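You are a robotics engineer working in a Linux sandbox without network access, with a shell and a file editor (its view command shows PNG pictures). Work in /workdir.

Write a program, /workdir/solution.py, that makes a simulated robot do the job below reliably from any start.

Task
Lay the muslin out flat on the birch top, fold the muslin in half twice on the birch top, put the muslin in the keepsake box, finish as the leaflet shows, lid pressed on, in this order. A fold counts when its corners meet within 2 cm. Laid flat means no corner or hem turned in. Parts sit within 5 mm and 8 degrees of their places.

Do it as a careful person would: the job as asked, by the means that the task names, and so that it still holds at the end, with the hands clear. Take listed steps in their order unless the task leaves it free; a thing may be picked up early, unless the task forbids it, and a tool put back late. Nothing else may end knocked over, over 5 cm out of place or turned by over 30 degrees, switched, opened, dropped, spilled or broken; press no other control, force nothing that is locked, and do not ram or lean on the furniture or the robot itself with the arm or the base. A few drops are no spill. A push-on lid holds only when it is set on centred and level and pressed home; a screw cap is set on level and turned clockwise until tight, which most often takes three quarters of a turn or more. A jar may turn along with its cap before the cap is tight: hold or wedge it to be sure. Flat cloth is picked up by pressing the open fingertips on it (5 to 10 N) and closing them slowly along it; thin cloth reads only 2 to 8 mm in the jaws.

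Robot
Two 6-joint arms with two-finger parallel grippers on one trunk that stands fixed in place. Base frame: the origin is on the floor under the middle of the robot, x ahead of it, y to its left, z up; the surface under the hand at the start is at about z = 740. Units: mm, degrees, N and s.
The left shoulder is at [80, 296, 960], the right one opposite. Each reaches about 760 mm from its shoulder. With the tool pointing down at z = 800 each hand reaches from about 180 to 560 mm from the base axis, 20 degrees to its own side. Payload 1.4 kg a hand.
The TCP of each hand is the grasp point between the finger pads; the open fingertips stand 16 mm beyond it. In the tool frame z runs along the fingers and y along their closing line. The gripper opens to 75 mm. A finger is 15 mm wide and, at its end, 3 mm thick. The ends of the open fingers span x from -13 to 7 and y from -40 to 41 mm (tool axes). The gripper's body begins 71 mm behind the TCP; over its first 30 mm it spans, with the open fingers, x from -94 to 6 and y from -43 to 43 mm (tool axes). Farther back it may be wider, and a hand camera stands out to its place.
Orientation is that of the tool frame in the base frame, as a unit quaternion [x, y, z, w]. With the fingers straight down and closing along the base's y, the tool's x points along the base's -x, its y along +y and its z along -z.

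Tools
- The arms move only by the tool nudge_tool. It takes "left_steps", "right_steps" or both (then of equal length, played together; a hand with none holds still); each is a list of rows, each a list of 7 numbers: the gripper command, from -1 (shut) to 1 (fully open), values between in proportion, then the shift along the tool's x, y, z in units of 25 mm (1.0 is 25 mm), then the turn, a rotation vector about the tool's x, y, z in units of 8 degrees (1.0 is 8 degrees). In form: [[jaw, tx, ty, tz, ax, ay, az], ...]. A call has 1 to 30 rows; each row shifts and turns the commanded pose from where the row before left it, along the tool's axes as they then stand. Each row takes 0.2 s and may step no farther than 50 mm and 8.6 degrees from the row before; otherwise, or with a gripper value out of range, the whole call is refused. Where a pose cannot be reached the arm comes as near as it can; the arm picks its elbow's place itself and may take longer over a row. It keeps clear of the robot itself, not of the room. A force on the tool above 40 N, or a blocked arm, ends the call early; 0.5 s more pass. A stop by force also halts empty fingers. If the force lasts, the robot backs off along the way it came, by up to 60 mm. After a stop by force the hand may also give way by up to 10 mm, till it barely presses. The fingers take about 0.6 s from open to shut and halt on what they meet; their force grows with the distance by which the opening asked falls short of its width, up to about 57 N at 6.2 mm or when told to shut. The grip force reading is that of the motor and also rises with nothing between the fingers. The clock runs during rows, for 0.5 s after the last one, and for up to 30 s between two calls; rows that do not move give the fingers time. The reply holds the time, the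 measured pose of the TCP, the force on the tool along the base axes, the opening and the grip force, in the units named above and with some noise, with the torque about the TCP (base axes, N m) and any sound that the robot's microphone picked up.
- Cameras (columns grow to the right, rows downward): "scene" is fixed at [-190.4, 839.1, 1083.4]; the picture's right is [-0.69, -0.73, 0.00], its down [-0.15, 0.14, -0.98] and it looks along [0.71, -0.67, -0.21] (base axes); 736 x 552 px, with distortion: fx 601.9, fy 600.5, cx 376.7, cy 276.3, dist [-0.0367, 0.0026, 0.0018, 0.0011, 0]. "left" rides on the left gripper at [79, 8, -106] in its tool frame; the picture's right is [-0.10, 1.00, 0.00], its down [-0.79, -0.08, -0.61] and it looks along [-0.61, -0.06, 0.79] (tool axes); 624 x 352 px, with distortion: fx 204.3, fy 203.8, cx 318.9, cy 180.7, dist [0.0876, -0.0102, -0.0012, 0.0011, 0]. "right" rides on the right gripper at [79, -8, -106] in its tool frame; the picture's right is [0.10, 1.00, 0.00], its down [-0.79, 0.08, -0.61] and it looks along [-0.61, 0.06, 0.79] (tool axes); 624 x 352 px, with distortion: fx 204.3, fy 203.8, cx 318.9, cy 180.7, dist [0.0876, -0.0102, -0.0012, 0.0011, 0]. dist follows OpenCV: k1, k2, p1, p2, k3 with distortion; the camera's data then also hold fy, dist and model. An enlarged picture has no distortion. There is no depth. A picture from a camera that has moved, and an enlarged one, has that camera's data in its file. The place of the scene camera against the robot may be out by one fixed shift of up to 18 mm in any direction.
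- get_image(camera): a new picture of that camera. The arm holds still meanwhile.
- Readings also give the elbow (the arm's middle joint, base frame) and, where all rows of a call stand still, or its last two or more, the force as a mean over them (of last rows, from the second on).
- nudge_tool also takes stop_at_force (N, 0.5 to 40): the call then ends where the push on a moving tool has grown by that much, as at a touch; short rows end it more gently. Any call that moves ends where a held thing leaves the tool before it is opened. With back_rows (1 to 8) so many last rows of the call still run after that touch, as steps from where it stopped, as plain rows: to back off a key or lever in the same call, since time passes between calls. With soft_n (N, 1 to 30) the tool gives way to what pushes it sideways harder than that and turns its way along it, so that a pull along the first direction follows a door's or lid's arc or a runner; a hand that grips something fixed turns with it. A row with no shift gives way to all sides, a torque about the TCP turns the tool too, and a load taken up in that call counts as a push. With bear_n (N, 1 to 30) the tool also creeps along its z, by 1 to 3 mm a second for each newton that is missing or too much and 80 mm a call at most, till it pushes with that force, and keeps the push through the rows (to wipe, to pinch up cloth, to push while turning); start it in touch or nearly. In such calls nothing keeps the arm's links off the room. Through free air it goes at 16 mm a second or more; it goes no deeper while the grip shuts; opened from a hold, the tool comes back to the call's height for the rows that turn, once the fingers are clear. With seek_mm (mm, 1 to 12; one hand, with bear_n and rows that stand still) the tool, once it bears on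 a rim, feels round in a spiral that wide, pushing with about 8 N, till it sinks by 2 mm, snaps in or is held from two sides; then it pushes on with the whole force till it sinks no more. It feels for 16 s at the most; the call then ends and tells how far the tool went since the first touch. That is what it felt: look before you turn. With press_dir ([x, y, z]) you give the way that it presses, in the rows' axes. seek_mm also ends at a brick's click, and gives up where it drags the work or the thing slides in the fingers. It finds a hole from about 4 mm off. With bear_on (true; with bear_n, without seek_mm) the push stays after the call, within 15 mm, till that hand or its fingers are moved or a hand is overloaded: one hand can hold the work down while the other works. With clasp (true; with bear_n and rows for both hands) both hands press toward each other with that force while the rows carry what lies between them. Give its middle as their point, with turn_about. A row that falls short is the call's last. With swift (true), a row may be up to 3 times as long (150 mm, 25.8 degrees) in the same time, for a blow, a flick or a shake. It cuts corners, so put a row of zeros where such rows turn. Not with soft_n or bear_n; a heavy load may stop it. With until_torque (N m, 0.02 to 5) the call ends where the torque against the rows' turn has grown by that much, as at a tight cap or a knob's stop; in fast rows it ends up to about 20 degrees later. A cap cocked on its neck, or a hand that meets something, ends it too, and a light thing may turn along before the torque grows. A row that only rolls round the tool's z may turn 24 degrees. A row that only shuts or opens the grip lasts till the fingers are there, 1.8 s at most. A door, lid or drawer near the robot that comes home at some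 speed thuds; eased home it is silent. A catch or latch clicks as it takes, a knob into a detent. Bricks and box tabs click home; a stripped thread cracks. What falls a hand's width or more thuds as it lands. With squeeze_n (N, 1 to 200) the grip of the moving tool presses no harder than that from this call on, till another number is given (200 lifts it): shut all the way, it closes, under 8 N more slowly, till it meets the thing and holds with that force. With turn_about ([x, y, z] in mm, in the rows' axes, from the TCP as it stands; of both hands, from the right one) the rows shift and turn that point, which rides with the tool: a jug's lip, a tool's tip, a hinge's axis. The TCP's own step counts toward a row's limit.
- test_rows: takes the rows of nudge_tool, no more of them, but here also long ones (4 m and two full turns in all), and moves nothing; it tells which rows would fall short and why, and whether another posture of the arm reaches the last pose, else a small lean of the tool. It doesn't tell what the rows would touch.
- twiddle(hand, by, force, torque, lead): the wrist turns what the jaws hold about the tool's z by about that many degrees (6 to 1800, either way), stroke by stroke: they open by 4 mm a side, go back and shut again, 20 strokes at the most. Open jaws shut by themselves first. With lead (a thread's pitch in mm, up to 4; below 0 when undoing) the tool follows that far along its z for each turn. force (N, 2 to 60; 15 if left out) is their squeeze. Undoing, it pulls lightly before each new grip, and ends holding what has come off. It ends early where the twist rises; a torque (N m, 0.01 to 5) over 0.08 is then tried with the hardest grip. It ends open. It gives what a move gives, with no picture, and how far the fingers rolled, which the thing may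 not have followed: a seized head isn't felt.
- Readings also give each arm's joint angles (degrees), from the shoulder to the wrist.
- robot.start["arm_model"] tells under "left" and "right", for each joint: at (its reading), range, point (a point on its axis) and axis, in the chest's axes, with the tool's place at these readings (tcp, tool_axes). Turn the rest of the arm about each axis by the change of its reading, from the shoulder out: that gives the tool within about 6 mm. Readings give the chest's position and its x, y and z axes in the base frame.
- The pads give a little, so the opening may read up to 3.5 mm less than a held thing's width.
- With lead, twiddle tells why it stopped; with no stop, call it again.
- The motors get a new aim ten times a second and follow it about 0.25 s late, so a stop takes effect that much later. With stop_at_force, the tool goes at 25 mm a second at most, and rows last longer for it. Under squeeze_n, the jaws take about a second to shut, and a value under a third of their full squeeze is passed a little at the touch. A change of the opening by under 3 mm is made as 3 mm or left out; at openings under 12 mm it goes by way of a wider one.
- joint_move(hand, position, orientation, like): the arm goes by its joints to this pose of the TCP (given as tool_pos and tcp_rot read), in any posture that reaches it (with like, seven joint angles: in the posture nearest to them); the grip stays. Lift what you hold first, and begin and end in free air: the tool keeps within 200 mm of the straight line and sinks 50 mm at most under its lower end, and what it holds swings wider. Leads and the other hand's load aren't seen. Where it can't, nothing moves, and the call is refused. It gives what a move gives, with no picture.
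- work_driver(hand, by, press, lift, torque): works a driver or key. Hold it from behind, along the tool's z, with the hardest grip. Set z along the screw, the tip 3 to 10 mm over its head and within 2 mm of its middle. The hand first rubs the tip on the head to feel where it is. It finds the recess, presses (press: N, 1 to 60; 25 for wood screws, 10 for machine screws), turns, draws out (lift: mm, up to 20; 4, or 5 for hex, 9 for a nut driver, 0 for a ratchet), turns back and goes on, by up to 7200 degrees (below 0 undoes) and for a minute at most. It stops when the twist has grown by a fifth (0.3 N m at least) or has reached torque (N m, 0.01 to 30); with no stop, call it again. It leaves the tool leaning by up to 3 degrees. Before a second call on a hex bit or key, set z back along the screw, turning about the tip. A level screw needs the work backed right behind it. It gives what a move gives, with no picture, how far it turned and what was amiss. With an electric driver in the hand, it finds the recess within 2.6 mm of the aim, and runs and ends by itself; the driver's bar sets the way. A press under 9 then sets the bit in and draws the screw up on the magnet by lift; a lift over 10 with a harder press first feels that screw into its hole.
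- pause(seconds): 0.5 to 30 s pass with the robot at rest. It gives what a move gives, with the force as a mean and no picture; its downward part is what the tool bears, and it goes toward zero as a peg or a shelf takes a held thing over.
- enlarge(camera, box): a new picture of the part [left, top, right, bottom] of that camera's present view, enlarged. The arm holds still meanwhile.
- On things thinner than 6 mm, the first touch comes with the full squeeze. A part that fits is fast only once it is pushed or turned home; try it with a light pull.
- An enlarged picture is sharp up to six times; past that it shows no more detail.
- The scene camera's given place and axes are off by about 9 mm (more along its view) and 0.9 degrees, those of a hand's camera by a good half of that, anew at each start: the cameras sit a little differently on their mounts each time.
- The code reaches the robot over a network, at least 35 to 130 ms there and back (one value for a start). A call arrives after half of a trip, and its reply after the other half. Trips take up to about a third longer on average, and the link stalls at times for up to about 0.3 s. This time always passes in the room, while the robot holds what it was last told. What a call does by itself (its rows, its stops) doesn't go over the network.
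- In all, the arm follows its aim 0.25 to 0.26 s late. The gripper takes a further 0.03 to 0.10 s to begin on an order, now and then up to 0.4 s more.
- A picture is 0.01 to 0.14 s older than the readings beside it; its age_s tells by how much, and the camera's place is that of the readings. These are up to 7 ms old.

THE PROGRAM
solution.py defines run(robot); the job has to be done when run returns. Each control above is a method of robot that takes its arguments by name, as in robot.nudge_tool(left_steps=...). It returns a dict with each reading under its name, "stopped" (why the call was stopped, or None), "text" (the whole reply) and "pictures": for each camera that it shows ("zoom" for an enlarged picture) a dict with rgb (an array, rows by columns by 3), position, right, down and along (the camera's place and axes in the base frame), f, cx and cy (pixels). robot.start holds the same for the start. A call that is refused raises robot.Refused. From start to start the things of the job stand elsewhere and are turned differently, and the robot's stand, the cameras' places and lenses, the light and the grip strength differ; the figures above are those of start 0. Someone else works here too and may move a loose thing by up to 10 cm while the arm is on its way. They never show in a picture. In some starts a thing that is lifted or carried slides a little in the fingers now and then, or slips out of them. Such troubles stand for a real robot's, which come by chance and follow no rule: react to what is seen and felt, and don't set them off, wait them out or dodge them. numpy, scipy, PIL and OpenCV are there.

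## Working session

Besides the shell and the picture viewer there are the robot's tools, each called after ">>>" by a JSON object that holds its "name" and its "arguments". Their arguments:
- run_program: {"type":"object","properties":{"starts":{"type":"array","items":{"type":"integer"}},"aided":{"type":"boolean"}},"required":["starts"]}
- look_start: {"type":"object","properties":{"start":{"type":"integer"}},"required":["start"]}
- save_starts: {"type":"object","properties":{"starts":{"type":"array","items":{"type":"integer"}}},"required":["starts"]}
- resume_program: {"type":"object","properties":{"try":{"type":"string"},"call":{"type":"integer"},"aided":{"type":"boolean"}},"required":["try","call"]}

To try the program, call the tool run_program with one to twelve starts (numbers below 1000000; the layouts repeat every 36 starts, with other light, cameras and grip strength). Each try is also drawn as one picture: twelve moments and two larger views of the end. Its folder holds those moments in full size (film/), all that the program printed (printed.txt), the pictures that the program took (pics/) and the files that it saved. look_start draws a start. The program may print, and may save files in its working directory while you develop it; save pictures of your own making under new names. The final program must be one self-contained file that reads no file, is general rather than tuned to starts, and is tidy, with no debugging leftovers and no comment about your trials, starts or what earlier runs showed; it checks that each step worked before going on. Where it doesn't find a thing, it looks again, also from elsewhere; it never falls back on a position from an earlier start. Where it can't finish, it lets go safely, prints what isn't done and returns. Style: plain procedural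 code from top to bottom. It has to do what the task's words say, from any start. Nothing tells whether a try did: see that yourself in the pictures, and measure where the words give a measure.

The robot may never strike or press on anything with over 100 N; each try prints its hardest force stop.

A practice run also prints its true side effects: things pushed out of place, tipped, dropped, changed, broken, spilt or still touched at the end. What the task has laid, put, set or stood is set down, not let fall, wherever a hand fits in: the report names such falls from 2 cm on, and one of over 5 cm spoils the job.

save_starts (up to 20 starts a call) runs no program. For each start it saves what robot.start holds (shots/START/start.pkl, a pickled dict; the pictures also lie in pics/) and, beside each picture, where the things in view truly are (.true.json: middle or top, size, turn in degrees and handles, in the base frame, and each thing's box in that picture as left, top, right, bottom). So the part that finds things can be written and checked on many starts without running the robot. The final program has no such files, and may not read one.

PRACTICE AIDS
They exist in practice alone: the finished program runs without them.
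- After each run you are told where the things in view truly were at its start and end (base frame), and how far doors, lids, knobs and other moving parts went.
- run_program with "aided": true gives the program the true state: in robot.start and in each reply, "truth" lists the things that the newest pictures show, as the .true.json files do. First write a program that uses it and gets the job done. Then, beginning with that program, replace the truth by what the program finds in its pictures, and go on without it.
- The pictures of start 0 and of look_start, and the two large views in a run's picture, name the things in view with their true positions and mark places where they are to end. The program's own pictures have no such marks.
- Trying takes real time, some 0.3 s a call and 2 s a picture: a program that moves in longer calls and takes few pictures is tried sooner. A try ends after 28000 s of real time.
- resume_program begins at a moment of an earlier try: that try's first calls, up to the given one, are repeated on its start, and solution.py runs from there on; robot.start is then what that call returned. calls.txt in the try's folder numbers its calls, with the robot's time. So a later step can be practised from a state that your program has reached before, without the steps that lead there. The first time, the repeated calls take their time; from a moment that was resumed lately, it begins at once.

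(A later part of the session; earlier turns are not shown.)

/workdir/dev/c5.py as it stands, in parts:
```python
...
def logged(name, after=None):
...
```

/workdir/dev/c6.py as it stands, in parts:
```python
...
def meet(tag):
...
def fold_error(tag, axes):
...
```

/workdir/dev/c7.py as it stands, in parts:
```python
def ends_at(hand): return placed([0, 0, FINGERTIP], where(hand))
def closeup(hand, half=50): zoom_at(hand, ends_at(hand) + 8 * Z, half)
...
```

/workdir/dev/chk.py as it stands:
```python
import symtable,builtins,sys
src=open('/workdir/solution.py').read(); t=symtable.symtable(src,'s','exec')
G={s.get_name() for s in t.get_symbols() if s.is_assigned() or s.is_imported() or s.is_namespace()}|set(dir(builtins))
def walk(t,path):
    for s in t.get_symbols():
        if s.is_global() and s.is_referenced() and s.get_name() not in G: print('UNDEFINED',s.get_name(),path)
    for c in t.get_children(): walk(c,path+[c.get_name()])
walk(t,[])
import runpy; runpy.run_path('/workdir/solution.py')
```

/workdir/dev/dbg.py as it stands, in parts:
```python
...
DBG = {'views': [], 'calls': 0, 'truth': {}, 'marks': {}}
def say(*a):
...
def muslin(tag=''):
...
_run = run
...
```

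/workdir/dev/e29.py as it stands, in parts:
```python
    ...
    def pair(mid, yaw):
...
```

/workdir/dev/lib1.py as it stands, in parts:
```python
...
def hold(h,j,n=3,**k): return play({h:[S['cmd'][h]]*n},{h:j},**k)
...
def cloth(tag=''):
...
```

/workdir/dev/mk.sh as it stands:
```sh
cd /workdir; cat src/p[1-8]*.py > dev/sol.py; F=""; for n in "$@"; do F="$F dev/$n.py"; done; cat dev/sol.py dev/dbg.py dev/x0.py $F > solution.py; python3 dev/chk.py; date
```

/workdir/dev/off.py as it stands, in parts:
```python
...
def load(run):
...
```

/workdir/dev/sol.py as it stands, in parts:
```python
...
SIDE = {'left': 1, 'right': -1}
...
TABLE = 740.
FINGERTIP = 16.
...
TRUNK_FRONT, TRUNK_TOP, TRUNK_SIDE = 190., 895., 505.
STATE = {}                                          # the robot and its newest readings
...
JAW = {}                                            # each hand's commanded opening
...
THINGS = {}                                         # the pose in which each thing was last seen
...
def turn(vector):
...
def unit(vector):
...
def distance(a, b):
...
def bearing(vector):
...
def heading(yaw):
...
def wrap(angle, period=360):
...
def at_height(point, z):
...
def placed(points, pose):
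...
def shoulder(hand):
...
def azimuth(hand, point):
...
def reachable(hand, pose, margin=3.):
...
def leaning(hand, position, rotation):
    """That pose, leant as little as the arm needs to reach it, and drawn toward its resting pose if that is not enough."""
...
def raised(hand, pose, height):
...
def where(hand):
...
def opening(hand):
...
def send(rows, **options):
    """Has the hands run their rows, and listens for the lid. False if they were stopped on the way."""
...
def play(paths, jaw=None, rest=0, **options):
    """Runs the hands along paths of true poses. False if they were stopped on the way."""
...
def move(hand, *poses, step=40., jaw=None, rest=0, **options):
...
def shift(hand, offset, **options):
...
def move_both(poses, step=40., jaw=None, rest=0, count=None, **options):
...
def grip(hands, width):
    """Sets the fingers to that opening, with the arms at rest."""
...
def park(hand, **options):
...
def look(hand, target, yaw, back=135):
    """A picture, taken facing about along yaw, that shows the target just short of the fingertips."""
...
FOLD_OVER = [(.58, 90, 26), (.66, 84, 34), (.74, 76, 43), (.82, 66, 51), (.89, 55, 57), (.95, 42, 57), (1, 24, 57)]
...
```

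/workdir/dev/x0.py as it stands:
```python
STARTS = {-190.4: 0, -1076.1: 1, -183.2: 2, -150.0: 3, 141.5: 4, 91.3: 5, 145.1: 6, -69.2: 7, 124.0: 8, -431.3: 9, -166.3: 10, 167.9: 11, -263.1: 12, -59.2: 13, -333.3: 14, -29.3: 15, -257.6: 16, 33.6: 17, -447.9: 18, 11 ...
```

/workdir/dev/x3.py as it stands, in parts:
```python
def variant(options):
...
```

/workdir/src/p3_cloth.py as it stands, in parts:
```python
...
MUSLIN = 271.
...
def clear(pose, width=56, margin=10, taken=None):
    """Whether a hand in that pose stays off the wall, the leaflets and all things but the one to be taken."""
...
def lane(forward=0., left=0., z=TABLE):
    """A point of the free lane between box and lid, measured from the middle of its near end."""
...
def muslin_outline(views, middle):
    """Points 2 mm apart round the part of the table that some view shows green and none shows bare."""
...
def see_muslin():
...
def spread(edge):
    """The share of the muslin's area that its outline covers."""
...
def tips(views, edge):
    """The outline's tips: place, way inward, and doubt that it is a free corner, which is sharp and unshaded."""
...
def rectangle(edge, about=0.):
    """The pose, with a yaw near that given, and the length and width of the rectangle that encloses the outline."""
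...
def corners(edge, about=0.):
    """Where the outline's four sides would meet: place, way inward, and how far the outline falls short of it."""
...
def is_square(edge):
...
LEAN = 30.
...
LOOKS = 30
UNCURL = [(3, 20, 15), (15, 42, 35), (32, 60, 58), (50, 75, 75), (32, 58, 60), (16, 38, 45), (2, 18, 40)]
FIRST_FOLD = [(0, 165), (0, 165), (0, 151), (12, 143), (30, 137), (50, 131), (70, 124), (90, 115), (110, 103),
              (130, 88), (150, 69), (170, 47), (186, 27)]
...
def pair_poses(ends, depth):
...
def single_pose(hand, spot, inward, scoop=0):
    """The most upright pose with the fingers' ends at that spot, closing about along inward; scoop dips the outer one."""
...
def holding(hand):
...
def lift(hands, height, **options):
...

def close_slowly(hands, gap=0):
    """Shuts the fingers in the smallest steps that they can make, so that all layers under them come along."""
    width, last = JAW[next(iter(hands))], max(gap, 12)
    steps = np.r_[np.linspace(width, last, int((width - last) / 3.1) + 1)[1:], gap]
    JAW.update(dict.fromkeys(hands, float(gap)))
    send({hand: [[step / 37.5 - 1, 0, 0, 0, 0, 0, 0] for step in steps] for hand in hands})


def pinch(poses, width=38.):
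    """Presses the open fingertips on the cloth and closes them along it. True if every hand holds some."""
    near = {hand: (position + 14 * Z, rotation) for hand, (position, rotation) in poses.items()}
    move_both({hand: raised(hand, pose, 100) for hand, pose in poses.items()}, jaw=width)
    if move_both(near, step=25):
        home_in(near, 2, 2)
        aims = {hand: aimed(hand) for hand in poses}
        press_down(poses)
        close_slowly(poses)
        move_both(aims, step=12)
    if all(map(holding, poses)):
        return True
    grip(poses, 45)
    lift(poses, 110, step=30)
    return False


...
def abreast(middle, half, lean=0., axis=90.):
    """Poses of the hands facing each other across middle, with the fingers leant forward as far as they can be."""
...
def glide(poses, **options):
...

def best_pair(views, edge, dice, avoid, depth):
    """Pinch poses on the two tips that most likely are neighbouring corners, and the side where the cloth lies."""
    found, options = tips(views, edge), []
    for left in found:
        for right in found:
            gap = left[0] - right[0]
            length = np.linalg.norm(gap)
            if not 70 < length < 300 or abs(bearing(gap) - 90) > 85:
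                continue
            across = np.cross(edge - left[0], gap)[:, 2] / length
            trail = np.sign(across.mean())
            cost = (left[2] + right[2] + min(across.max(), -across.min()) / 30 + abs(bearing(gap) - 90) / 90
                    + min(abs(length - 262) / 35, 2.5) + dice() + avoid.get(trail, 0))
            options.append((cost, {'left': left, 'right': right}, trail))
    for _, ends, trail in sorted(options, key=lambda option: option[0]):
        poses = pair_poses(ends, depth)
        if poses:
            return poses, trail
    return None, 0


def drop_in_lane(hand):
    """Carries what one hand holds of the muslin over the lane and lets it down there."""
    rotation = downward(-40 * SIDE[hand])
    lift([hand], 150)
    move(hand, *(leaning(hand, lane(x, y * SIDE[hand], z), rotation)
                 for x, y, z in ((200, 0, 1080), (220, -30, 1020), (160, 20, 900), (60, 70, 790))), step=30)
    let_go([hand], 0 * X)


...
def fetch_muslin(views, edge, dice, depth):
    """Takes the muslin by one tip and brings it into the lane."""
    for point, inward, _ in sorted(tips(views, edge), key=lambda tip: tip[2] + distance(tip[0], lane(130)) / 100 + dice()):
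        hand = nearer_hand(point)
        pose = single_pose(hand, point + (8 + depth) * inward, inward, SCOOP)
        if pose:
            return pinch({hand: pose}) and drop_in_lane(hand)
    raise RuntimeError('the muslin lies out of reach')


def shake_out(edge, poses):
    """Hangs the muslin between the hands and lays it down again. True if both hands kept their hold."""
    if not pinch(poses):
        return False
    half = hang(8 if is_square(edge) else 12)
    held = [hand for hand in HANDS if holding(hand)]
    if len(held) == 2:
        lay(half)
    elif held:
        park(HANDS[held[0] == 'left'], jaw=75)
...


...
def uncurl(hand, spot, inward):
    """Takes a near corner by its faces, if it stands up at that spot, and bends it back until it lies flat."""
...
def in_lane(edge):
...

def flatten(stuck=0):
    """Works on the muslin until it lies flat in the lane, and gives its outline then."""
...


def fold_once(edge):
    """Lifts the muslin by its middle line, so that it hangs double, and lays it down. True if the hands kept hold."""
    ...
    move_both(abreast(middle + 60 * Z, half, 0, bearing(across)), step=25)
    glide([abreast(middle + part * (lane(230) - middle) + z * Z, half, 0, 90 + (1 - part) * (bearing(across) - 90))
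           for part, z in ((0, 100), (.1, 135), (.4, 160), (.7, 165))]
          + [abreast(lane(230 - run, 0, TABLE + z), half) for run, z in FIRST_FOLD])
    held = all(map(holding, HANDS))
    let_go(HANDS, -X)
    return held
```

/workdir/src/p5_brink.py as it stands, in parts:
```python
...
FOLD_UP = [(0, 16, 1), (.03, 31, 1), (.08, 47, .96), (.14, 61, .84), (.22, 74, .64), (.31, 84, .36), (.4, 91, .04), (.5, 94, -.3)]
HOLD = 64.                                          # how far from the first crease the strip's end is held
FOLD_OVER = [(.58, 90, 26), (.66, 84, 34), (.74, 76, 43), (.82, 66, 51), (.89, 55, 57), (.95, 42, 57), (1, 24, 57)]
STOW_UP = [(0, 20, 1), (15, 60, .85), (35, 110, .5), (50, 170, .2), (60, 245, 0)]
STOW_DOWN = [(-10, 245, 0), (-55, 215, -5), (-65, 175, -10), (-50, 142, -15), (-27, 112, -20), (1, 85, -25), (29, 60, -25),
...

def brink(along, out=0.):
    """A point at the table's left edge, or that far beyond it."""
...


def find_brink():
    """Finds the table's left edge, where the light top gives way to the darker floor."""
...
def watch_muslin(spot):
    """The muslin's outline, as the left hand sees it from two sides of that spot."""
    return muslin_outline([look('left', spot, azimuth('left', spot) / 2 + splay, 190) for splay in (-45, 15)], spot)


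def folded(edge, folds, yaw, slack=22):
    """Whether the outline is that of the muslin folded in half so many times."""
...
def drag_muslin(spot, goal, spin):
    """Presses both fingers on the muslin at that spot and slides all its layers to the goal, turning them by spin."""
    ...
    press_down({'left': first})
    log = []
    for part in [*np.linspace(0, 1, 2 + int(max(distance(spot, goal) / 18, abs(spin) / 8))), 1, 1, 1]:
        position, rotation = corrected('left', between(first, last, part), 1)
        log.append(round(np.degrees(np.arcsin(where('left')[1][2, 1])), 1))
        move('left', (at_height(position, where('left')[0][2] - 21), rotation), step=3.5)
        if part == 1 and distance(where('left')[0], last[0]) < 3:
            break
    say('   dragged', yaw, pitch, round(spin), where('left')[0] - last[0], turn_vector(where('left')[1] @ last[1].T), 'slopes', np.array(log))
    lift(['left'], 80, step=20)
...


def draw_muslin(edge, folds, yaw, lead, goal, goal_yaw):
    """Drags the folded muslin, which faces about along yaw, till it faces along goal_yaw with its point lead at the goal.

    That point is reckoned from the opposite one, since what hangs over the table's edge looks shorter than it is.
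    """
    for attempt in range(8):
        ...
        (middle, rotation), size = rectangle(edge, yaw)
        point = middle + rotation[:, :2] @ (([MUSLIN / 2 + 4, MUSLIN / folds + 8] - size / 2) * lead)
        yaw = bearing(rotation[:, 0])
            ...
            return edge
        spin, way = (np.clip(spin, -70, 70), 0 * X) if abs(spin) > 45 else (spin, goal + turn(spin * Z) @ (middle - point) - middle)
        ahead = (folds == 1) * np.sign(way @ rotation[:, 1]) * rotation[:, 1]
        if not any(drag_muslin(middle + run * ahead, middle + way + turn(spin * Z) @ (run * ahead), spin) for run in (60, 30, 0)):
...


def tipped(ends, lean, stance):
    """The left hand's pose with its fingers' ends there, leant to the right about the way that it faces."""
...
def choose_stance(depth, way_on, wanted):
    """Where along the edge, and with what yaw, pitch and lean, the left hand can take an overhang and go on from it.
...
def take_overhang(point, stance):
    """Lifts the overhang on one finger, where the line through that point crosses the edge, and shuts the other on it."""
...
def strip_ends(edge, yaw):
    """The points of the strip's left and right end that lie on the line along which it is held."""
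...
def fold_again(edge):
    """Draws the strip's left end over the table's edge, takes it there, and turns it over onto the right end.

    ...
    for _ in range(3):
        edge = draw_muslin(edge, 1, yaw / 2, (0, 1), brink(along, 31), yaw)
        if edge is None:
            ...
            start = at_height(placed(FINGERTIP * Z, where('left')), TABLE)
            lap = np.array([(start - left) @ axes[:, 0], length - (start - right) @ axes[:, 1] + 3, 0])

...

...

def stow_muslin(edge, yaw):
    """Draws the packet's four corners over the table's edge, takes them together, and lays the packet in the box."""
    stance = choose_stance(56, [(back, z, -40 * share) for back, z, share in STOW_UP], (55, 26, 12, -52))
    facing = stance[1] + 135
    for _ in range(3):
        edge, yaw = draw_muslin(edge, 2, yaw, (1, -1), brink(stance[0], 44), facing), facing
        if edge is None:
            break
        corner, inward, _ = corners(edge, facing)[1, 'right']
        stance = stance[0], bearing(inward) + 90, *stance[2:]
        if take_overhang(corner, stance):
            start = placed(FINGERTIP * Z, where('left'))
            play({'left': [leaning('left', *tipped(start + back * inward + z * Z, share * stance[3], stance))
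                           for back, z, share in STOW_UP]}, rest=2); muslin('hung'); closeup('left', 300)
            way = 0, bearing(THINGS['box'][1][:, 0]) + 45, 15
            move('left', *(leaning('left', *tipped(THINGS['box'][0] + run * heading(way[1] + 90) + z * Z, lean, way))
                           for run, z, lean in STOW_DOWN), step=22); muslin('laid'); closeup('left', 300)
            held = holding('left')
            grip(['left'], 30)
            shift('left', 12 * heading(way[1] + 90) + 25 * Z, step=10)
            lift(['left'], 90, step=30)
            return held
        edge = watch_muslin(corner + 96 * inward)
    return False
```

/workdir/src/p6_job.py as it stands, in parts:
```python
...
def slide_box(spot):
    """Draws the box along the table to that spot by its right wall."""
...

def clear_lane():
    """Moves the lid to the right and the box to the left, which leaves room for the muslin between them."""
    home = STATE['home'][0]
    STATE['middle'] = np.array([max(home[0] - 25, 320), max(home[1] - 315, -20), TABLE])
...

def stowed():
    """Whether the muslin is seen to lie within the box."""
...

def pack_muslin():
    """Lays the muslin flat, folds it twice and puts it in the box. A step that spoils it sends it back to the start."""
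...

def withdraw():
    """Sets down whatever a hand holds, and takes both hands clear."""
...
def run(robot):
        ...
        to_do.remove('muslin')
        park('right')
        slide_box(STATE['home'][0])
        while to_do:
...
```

```bash
cd /workdir
cp src/p3_cloth.py dev/p3_v12.py; cp src/p5_brink.py dev/p5_v3.py
python3 - <<'E'
import re
p='src/p3_cloth.py'; s=open(p).read()
old=s[s.index('def best_pair'):s.index('def drop_in_lane')]
new='''def corner_pairs(views, edge):
    """Pairs of tips, each with the doubt that they are neighbouring corners, and the way from the muslin to them."""
    found = tips(views, edge)
    for left, right in ((a, b) for a in found for b in found if a[0][1] > b[0][1] and 70 < distance(a[0], b[0]) < 300):
        normal = np.cross(unit(left[0] - right[0]), Z)
        across = (edge - left[0]) @ normal
        doubt = left[2] + right[2] + min(across.max(), -across.min()) / 30 + min(abs(distance(left[0], right[0]) - 262) / 35, 2.5)
        yield doubt, {'left': left, 'right': right}, bearing(-np.sign(across.mean()) * normal)


'''
s=s.replace(old,new)
s=s.replace('''def pinch(poses, width=38.):
    """Presses the open fingertips on the cloth and closes them along it. True if every hand holds some."""
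    near = {hand: (position + 14 * Z, rotation) for hand, (position, rotation) in poses.items()}
    move_both({hand: raised(hand, pose, 100) for hand, pose in poses.items()}, jaw=width)''','''def pinch(poses, top_only=False):
    """Presses the open fingertips on the cloth and closes them along it. True if every hand holds some."""
    near = {hand: (position + 14 * Z, rotation) for hand, (position, rotation) in poses.items()}
    move_both({hand: raised(hand, pose, 100) for hand, pose in poses.items()}, jaw=38)''')
s=s.replace('''        close_slowly(poses)
        move_both(aims''','''        close_on_cloth(poses, top_only)
        move_both(aims''')
old=s[s.index('def close_slowly'):s.index('def pinch(')]
new='''def close_on_cloth(hands, top_only):
    """Shuts the fingers in their smallest steps, which gathers all layers, or in one, which gathers the top one."""
    steps = [0] if top_only else [*np.linspace(38, 12, 9)[1:], 0]
    JAW.update(dict.fromkeys(hands, 0.))
    send({hand: [[step / 37.5 - 1, 0, 0, 0, 0, 0, 0] for step in steps] for hand in hands})


'''
s=s.replace(old,new)
s=s.replace('''def shake_out(edge, poses):
    """Hangs the muslin between the hands and lays it down again. True if both hands kept their hold."""
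    if not pinch(poses):''','''def shake_out(edge, poses, top_only=False):
    """Hangs the muslin between the hands and lays it down again. True if both hands kept their hold."""
    if not pinch(poses, top_only):''')
s=s.replace("return pinch({hand: pose}) and drop_in_lane(hand)","return pinch({hand: pose}, True) and drop_in_lane(hand)")
old=s[s.index('def flatten('):s.index('def fold_once')]
new='''def open_further(views, edge, stuck, first, dice):
    """Shakes the muslin out by its likeliest pair of corners. The longer it has been stuck, the more else is tried."""
    depth, near_cost = 6 + 20 * (stuck % 4 == 2 and spread(edge) < .5), 1.5 if first or stuck else 2.5
    options = sorted(corner_pairs(views, edge), key=lambda pair: pair[0] + abs(wrap(pair[2], 180)) / 90
                     + near_cost * (abs(pair[2]) > 125) + dice() * min(stuck / 2, 3))
    for doubt, ends, side in options if stuck % 8 < 7 else []:
        poses = abs(wrap(side, 180)) < 85 and pair_poses(ends, depth)
        if poses:
            return shake_out(edge, poses, stuck % 2 == 1)
        if stuck and doubt < 3 and spread(edge) > .5 and 45 < abs(side) < 125:
            park('right')
            if drag_muslin(rectangle(edge)[0][0], lane(140), -np.clip(side, -80, 80)):
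                return False
    return fetch_muslin(views, edge, dice, depth)


def flatten(stuck=0):
    """Works on the muslin until it lies flat in the lane, and gives its outline then."""
    dice, best, uncurled = np.random.default_rng(stuck).random, 0, False
    for attempt in range(LOOKS):
        views, edge = see_muslin()
        stuck, best = stuck + 1 if spread(edge) < best + .04 else stuck * (attempt == 0), max(best - .04, spread(edge))
        poses = None
        if is_square(edge):
            found = corners(edge)
            if not uncurled and any(found[-1, hand][2] > 4 for hand in HANDS):
                for hand in HANDS:
                    point, inward, gap = found[-1, hand]
                    if gap > 4:
                        uncurl(hand, point + gap * inward, inward)
                uncurled = True
                continue
            gaps = [gap for _, _, gap in found.values()]
            if max(gaps) < 6.5 + attempt * .25 and spread(edge) > .965 - attempt * .001 and in_lane(edge):
                return edge
            poses = pair_poses({hand: (point + max(gap - 6, 0) * inward, inward)
                                for hand in HANDS for point, inward, gap in [found[1, hand]]}, 8)
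            stuck, best = 0, 0
        if shake_out(edge, poses) if poses else open_further(views, edge, stuck, attempt < 2, dice):
            uncurled = False
    raise RuntimeError('the muslin does not lie flat')


'''
s=s.replace(old,new)
old=s[s.index("    glide([abreast(middle + part * (lane(230)"):s.index("    held = all(map(holding, HANDS))\n    let_go")]
new='''    glide([abreast(middle + part * (lane(230) - middle) + z * Z, half, part * LEAN, 90 + (1 - part) * (bearing(across) - 90))
           for part, z in ((0, 100), (.1, 135), (.4, 160), (.7, 165), (1, 165))], rest=2); muslin('fold hangs'); say('   hands', ends_at('left'), ends_at('right'), where('left')[1][:, 2])
    glide([abreast(lane(230 - run, 0, TABLE + z), half, LEAN) for run, z in FIRST_FOLD])
'''
s=s.replace(old,new)
s=s.replace("FIRST_FOLD = [(0, 165), (0, 165), (0, 151),","FIRST_FOLD = [(0, 151),")
open(p,'w').write(s)

p='src/p5_brink.py'; s=open(p).read()
old=s[s.index('STOW_UP ='):s.index('def brink(')]
new='''STOW_UP = [(0, 20, 1), (8, 55, .95), (25, 92, .85), (42, 130, .75), (50, 175, .7), (50, 215, .7)]
STOW_DOWN = [(-40, 215, -35), (-48, 150, -35), (-42, 122, -35), (-20, 104, -35), (2, 85, -33), (20, 62, -30), (32, 42, -26),
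             (40, 26, -23)]


'''
s=s.replace(old,new)
s=s.replace('''    return muslin_outline([look('left', spot, azimuth('left', spot) / 2 + splay, 190) for splay in (-45, 15)], spot)''',
'''    target = np.maximum(spot, [TRUNK_FRONT + 130, 0, 0])
    return muslin_outline([look('left', target, yaw, 190) for yaw in (-50, 30)], spot)''')
s=s.replace('''        move('left', (at_height(position, where('left')[0][2] - 21), rotation), step=3.5)
''','''        press = np.clip((distance(position, shoulder('left')) / 66) ** 2, 8, 24)    # the arm is stiffer close in
        move('left', (at_height(position, where('left')[0][2] - press), rotation), step=3.5); force.append((round(press), round(STATE['reply']['left_wrist_force'][2])))
''').replace("    log = []\n","    log = []; force = []\n").replace("'slopes', np.array(log))","'slopes', np.array(log), 'F', force[::2])")
s=s.replace('''        spin, way = (np.clip(spin, -70, 70), 0 * X) if abs(spin) > 45 else (spin, goal + turn(spin * Z) @ (middle - point) - middle)
''','''        way = goal + turn(spin * Z) @ (middle - point) - middle
''')
s=s.replace('''def draw_muslin(edge, folds, yaw, lead, goal, goal_yaw):
    """Drags the folded muslin, which faces about along yaw, till it faces along goal_yaw with its point lead at the goal.

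    That point is reckoned from the opposite one, since what hangs over the table's edge looks shorter than it is.
    """''','''def draw_muslin(edge, folds, yaw, goal, goal_yaw):
    """Drags the folded muslin, which faces about along yaw, till it faces along goal_yaw with its left end at the goal.

    That end is reckoned from the other one, since what hangs over the table's edge looks shorter than it is.
    """''')
s=s.replace("        point = middle + rotation[:, :2] @ (([MUSLIN / 2 + 4, MUSLIN / folds + 8] - size / 2) * lead)","        point = middle + (MUSLIN / folds + 8 - size[1] / 2) * rotation[:, 1]")
s=s.replace("edge = draw_muslin(edge, 1, yaw / 2, (0, 1), brink(along, 31), yaw)","edge = draw_muslin(edge, 1, yaw / 2, brink(along, 31), yaw)")
s=s.replace("length - (start - right) @ axes[:, 1] + 3, 0])","length - (start - right) @ axes[:, 1] - 6, 0])")
old=s[s.index('def stow_muslin'):]
new='''def stow_muslin(edge, yaw):
    """Draws the packet's second crease over the table's edge, takes all layers there, and lays the packet in the box."""
    stance = choose_stance(45, [(back, z, -45 * share) for back, z, share in STOW_UP], (65, yaw, 12, -52))
    for _ in range(3):
        edge, yaw = draw_muslin(edge, 2, yaw, brink(stance[0], 31), stance[1]), stance[1]
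        if edge is None:
            break
        left, right = strip_ends(edge, yaw)
        inward = unit(right - left)
        stance = stance[0], bearing(inward) + 90, *stance[2:]
        left = left + OFFSET * heading(stance[1])
        if take_overhang(left, stance):
            start = placed(FINGERTIP * Z, where('left')); meet('took')
            play({'left': [leaning('left', *tipped(start + back * inward + z * Z, share * stance[3], stance))
                           for back, z, share in STOW_UP]}, rest=2); muslin('hung'); meet('hung'); closeup('left', 300)
            way = 0, bearing(THINGS['box'][1][:, 0]) + 10, 15
            move('left', *(leaning('left', *tipped(THINGS['box'][0] + (OFFSET - 4) * heading(way[1]) + run * heading(way[1] + 90) + z * Z, lean, way))
                           for run, z, lean in STOW_DOWN), step=22); muslin('laid'); meet('laid'); closeup('left', 300); say('   laid at', ends_at('left') - THINGS['box'][0])
            held = holding('left')
            grip(['left'], 30)
            shift('left', 14 * heading(way[1] + 90) + 22 * Z, step=10)
            lift(['left'], 90, step=30)
            return held
        edge = watch_muslin((left + right) / 2)
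    return False
'''
s=s.replace(old,new).replace("HOLD = 64. ","OFFSET = 0\nHOLD = 64. ")
open(p,'w').write(s)

p='src/p6_job.py'; s=open(p).read()
old=s[s.index('def pack_muslin'):s.index('def withdraw')]
new='''def retrieve_muslin():
    """Takes the muslin by its top layer, wherever it lies on the left side, and lets it down in the lane."""
    for attempt in range(4):
        views = [look('left', spot, yaw, 190) for spot in (brink(80, -110), THINGS['box'][0]) for yaw in (-40, 25)]
        edge = muslin_outline(views, brink(80, -110))
        if edge is None or edge[:, 1].max() < lane(0, 260)[1]:
            return
        for point, inward, _ in sorted(tips(views, edge), key=lambda tip: tip[0][1] - tip[0][0]):
            pose = single_pose('left', point + (30 + 10 * attempt) * inward, inward)
            if pose:
                if pinch({'left': pose}, True):
                    drop_in_lane('left')
                break


def pack_muslin():
    """Lays the muslin flat, folds it twice and puts it in the box. A step that spoils it sends it back to the start."""
    for attempt in range(6):
        if not fold_once(flatten(attempt > 0)):
            continue
        edge = see_muslin()[1]
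        if not folded(edge, 1, 0, 14):
            continue
        park('right')
        edge, yaw = fold_again(edge)
        if folded(edge, 2, yaw) and stow_muslin(edge, yaw) and stowed():
            return
        retrieve_muslin()
    raise RuntimeError('the muslin could not be folded and put in the box')


'''
s=s.replace(old,new).replace("        clear_lane()\n        pack","        clear_lane()\n        find_brink()\n        pack").replace("        park('right')\n        slide_box(STATE","        slide_box(STATE")
s=s.replace("flatten(attempt > 0)","flatten(min(attempt, 1))")
open(p,'w').write(s)
E
sed -i "/logged('best_pair'/d" dev/c6.py dev/c5.py; grep -n "best_pair\|close_slowly" dev/c[567].py dev/x[013].py src/*.py; cat dev/x0.py | cut -c1-100 | tail -3; tail -5 dev/x0.py | cut -c 300-900; cat dev/e50.py; grep -n "def variant" -A4 dev/*.py | cut -c1-250 | head
```

```text
STARTS = {-190.4: 0, -1076.1: 1, -183.2: 2, -150.0: 3, 141.5: 4, 91.3: 5, 145.1: 6, -69.2: 7, 124.0:
.4: 26, -19.9: 27, -260.4: 28, 120.2: 29, 113.9: 30, 21.8: 31, 89.6: 32, -731.4: 33, 38.0: 34, -196.0: 35}
def main(robot): _run(robot)
dev/x3.py:1:def variant(options):
dev/x3.py-2-    import os
dev/x3.py-3-    for i in range(len(options)):
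dev/x3.py-4-        try: os.mkdir(f'/workdir/dev/q/{i}'); return options[i]
dev/x3.py-5-        except FileExistsError: pass
```

```bash
cd /workdir && python3 - <<'E'
p='src/p3_cloth.py'; s=open(p).read()
s=s.replace('''        stuck, best = stuck + 1 if spread(edge) < best + .04 else stuck * (attempt == 0), max(best - .04, spread(edge))
''','''        gained = spread(edge) > best + .04 or stuck == 7
        stuck, best = (stuck * (attempt == 0), spread(edge)) if gained else (stuck + 1, best - .03)
''').replace("options if stuck % 8 < 7 else []","options if stuck < 7 else []")
open(p,'w').write(s)
E
cat > dev/e67.py <<'E'
DBG['extra'] = []
def true_corners(): return np.array(DBG['truth']['muslin']['own_corners'], float)
def note_uncurl(hand, spot, inward):
    C = true_corners(); i = np.argmin(distance(C, spot)); d = C[i] - ends_at(hand)
    say('   UNCURL', hand, i, 'open', opening(hand), 'ends z %.1f' % (ends_at(hand)[2] - 740), 'corner in %.0f up %.0f' % (d @ inward, d[2]))
def table_of(r):
    views, edge = r
    if is_square(edge):
        C = true_corners(); pose, size = rectangle(edge); out = []
        for (end, h), (p, _, gap) in corners(edge).items():
            i = np.argmin(distance(C, p)); out.append('%d:%d,%d,%d(%.0f)' % (i, *np.round((C[i] - p) @ pose[1] * [-end, -SIDE[h], 1]), gap))
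        say('   STATE', *out)
logged('see_muslin', table_of)
for n in ('retrieve_muslin', 'drag_muslin'): logged(n)
logged('stowed', lambda r: fold_error('stowed', THINGS['box'][1]))
class Late(Exception): pass
_send = send
def send(rows, **o):
    if STATE['reply']['time_s'] > LIMIT: raise Late()
    return _send(rows, **o)
LIMIT = 1000
def main(robot):
    global OFFSET
    OFFSET = variant([0, 27] * 6)
    STATE['reply'] = robot.start; say('variant', OFFSET)
    try: _run(robot)
    except Late: say('LATE')
E
bash dev/mk.sh x1 x3 c5 c6 c7 e67; cat dev/x3.py; cd dev; cat > t72.py <<'E'
from off import *
for s in (0,15,33,5):
    r=f'../runs/124_start{s}'; load(r); STATE.update(pickle.load(open(r+'/log.pkl','rb'))['state'])
    way=0,bearing(THINGS['box'][1][:,0])+10,15
    for OFF in (0,27):
        P=[tipped(THINGS['box'][0]+(OFF-4)*heading(way[1])+run*heading(way[1]+90)+z*Z,lean,way) for run,z,lean in STOW_DOWN]
        print(s,[int(reachable('left',p)) for p in P],[[m for m in (0,4,8,12,16,30) if not clear(p,4,m)][:1] for p in P], clear(P[-1],30,2))
    print([[round(np.degrees(np.arcsin(p[1][0,2]))) for p in abreast(lane(230-run,0,740+z),121,LEAN).values()] for run,z in FIRST_FOLD])
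    st=choose_stance(110, [(222 * part, z, lean) for part, z, lean in FOLD_OVER], (70, 26, 12, -52)); print(st, choose_stance(45, [(back, z, -45 * share) for back, z, share in STOW_UP], (65, st[1], 12, -52)))
E
python3 t72.py
```

```text
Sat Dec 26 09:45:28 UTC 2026
def variant(options):
    import os
    for i in range(len(options)):
        try: os.mkdir(f'/workdir/dev/q/{i}'); return options[i]
        except FileExistsError: pass
    return options[0]
def zoom_at(hand, p, half=40):
    v = picture(hand); u = project(v, np.array(p, float)); b = np.clip([u[0] - half, u[1] - half * .56, u[0] + half, u[1] + half * .56], 0, [623, 351, 623, 351])
    as_view(hand, STATE['robot'].enlarge(camera=hand, box=[int(x) for x in b])['pictures']['zoom']); DBG['views'][-1]['zoom'] = 1; del DBG['views'][-2]
0 [0, 0, 0, 0, 0, 0, 0, 0] [[], [], [], [], [], [], [30], [30]] True
0 [0, 0, 0, 0, 0, 0, 0, 0] [[], [], [], [], [], [], [30], [30]] True
[[30, 30], [30, 30], [30, 30], [30, 30], [30, 30], [30, 30], [30, 30], [30, 30], [30, 30], [30, 30], [30, 30]]
(65, 26, 10, -50) (65, 26, 10, -50)
15 [0, 1, 1, 0, 0, 0, 0, 0] [[], [], [], [], [], [], [30], [30]] True
15 [0, 0, 0, 0, 0, 0, 0, 0] [[], [], [], [], [], [], [30], [30]] True
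[[30, 30], [30, 30], [30, 30], [30, 30], [30, 30], [30, 30], [30, 30], [30, 30], [30, 30], [30, 30], [30, 30]]
(65, 26, 10, -50) (65, 26, 10, -50)
33 [0, 1, 1, 1, 1, 1, 1, 1] [[], [], [], [], [], [], [30], [30]] True
33 [0, 0, 1, 0, 0, 0, 0, 0] [[], [], [], [], [], [], [30], [30]] True
[[30, 30], [30, 30], [30, 30], [30, 30], [30, 30], [30, 30], [30, 30], [30, 30], [30, 30], [30, 30], [30, 30]]
(65, 26, 10, -50) (105, 18, 15, -50)
5 [0, 1, 1, 1, 1, 1, 1, 1] [[], [], [], [], [], [], [30], [30]] True
5 [0, 0, 0, 0, 0, 0, 0, 0] [[], [], [], [], [], [], [30], [30]] True
[[30, 30], [30, 30], [30, 30], [30, 30], [30, 30], [30, 30], [30, 30], [30, 30], [30, 30], [30, 30], [30, 30]]
(105, 14, 15, -50) (75, 14, 0, -50)
```

```bash
cd /workdir/dev; cat > t72.py <<'E'
from off import *
for s in (0,15,33,5):
    r=f'../runs/124_start{s}'; load(r); STATE.update(pickle.load(open(r+'/log.pkl','rb'))['state']); print(s, THINGS['box'][0])
    for yaw in (10,20,45,70,80,90):
      o=[]
      for pitch in (0,10,20,30):
        way=0,bearing(THINGS['box'][1][:,0])+yaw,pitch
        P=[tipped(THINGS['box'][0]+(10)*heading(way[1])+run*heading(way[1]+90)+z*Z,lean,way) for run,z,lean in STOW_DOWN]
        o.append(''.join(str(int(reachable('left',p))) for p in P)+' c%s'%[m for m in (0,4,8,12,16,30) if not clear(P[-1],4,m)][:1])
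      print('  ',yaw,o)
E
python3 t72.py
```

```text
0 [538.6 557.7 740.3]
   10 ['00000000 c[12]', '00000000 c[30]', '00000000 c[30]', '01110000 c[12]']
   20 ['00000000 c[8]', '00000000 c[16]', '00000000 c[30]', '01111111 c[16]']
   45 ['00000000 c[4]', '00000000 c[12]', '01111111 c[30]', '11111111 c[12]']
   70 ['00011111 c[8]', '01111111 c[16]', '11111111 c[30]', '11111111 c[12]']
   80 ['00111111 c[8]', '11111111 c[30]', '11111111 c[12]', '11111111 c[12]']
   90 ['01111111 c[8]', '11111111 c[30]', '11111111 c[30]', '11111111 c[12]']
15 [484.1 562.5 740.1]
   10 ['00000000 c[12]', '00000000 c[30]', '01111011 c[30]', '11111111 c[12]']
   20 ['00000000 c[8]', '00000000 c[16]', '11111111 c[30]', '11111111 c[16]']
   45 ['00000011 c[4]', '11111111 c[12]', '11111111 c[30]', '11111111 c[12]']
   70 ['11111111 c[8]', '11111111 c[16]', '11111111 c[30]', '11111111 c[12]']
   80 ['11111111 c[8]', '11111111 c[30]', '11111111 c[12]', '11111111 c[12]']
   90 ['11111111 c[8]', '11111111 c[30]', '11111111 c[30]', '11111111 c[12]']
33 [436.3 560.  739.9]
   10 ['00000000 c[12]', '00000000 c[30]', '01111111 c[30]', '11111111 c[12]']
   20 ['00000000 c[8]', '01111111 c[16]', '11111111 c[30]', '11111111 c[16]']
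   45 ['01111111 c[4]', '11111111 c[12]', '11111111 c[30]', '11111111 c[12]']
   70 ['11111111 c[8]', '11111111 c[16]', '11111111 c[30]', '11111111 c[12]']
   80 ['11111111 c[8]', '11111111 c[30]', '11111111 c[12]', '11111111 c[12]']
   90 ['11111111 c[8]', '11111111 c[30]', '11111111 c[30]', '11111111 c[12]']
5 [538.7 458.3 739.7]
   10 ['00000000 c[12]', '00000000 c[30]', '01111111 c[30]', '11111111 c[12]']
   20 ['00000000 c[8]', '00000000 c[16]', '11111111 c[30]', '11111111 c[16]']
   45 ['00011111 c[4]', '11111111 c[12]', '11111111 c[30]', '11111111 c[12]']
   70 ['11111111 c[8]', '11111111 c[16]', '11111111 c[30]', '11111111 c[12]']
   80 ['11111111 c[8]', '11111111 c[30]', '11111111 c[12]', '11111111 c[12]']
   90 ['11111111 c[8]', '11111111 c[30]', '11111111 c[30]', '11111111 c[12]']
```

```bash
cd /workdir && sed -i "s/way = 0, bearing(THINGS\['box'\]\[1\]\[:, 0\]) + 10, 15/way = 0, bearing(THINGS['box'][1][:, 0]) + 86, 12/" src/p5_brink.py && bash dev/mk.sh x1 x3 c5 c6 c7 e67; rm -rf dev/q; mkdir dev/q; grep -n "+ 86" solution.py
```

```text
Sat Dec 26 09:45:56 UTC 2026
1594:            way = 0, bearing(THINGS['box'][1][:, 0]) + 86, 12
```

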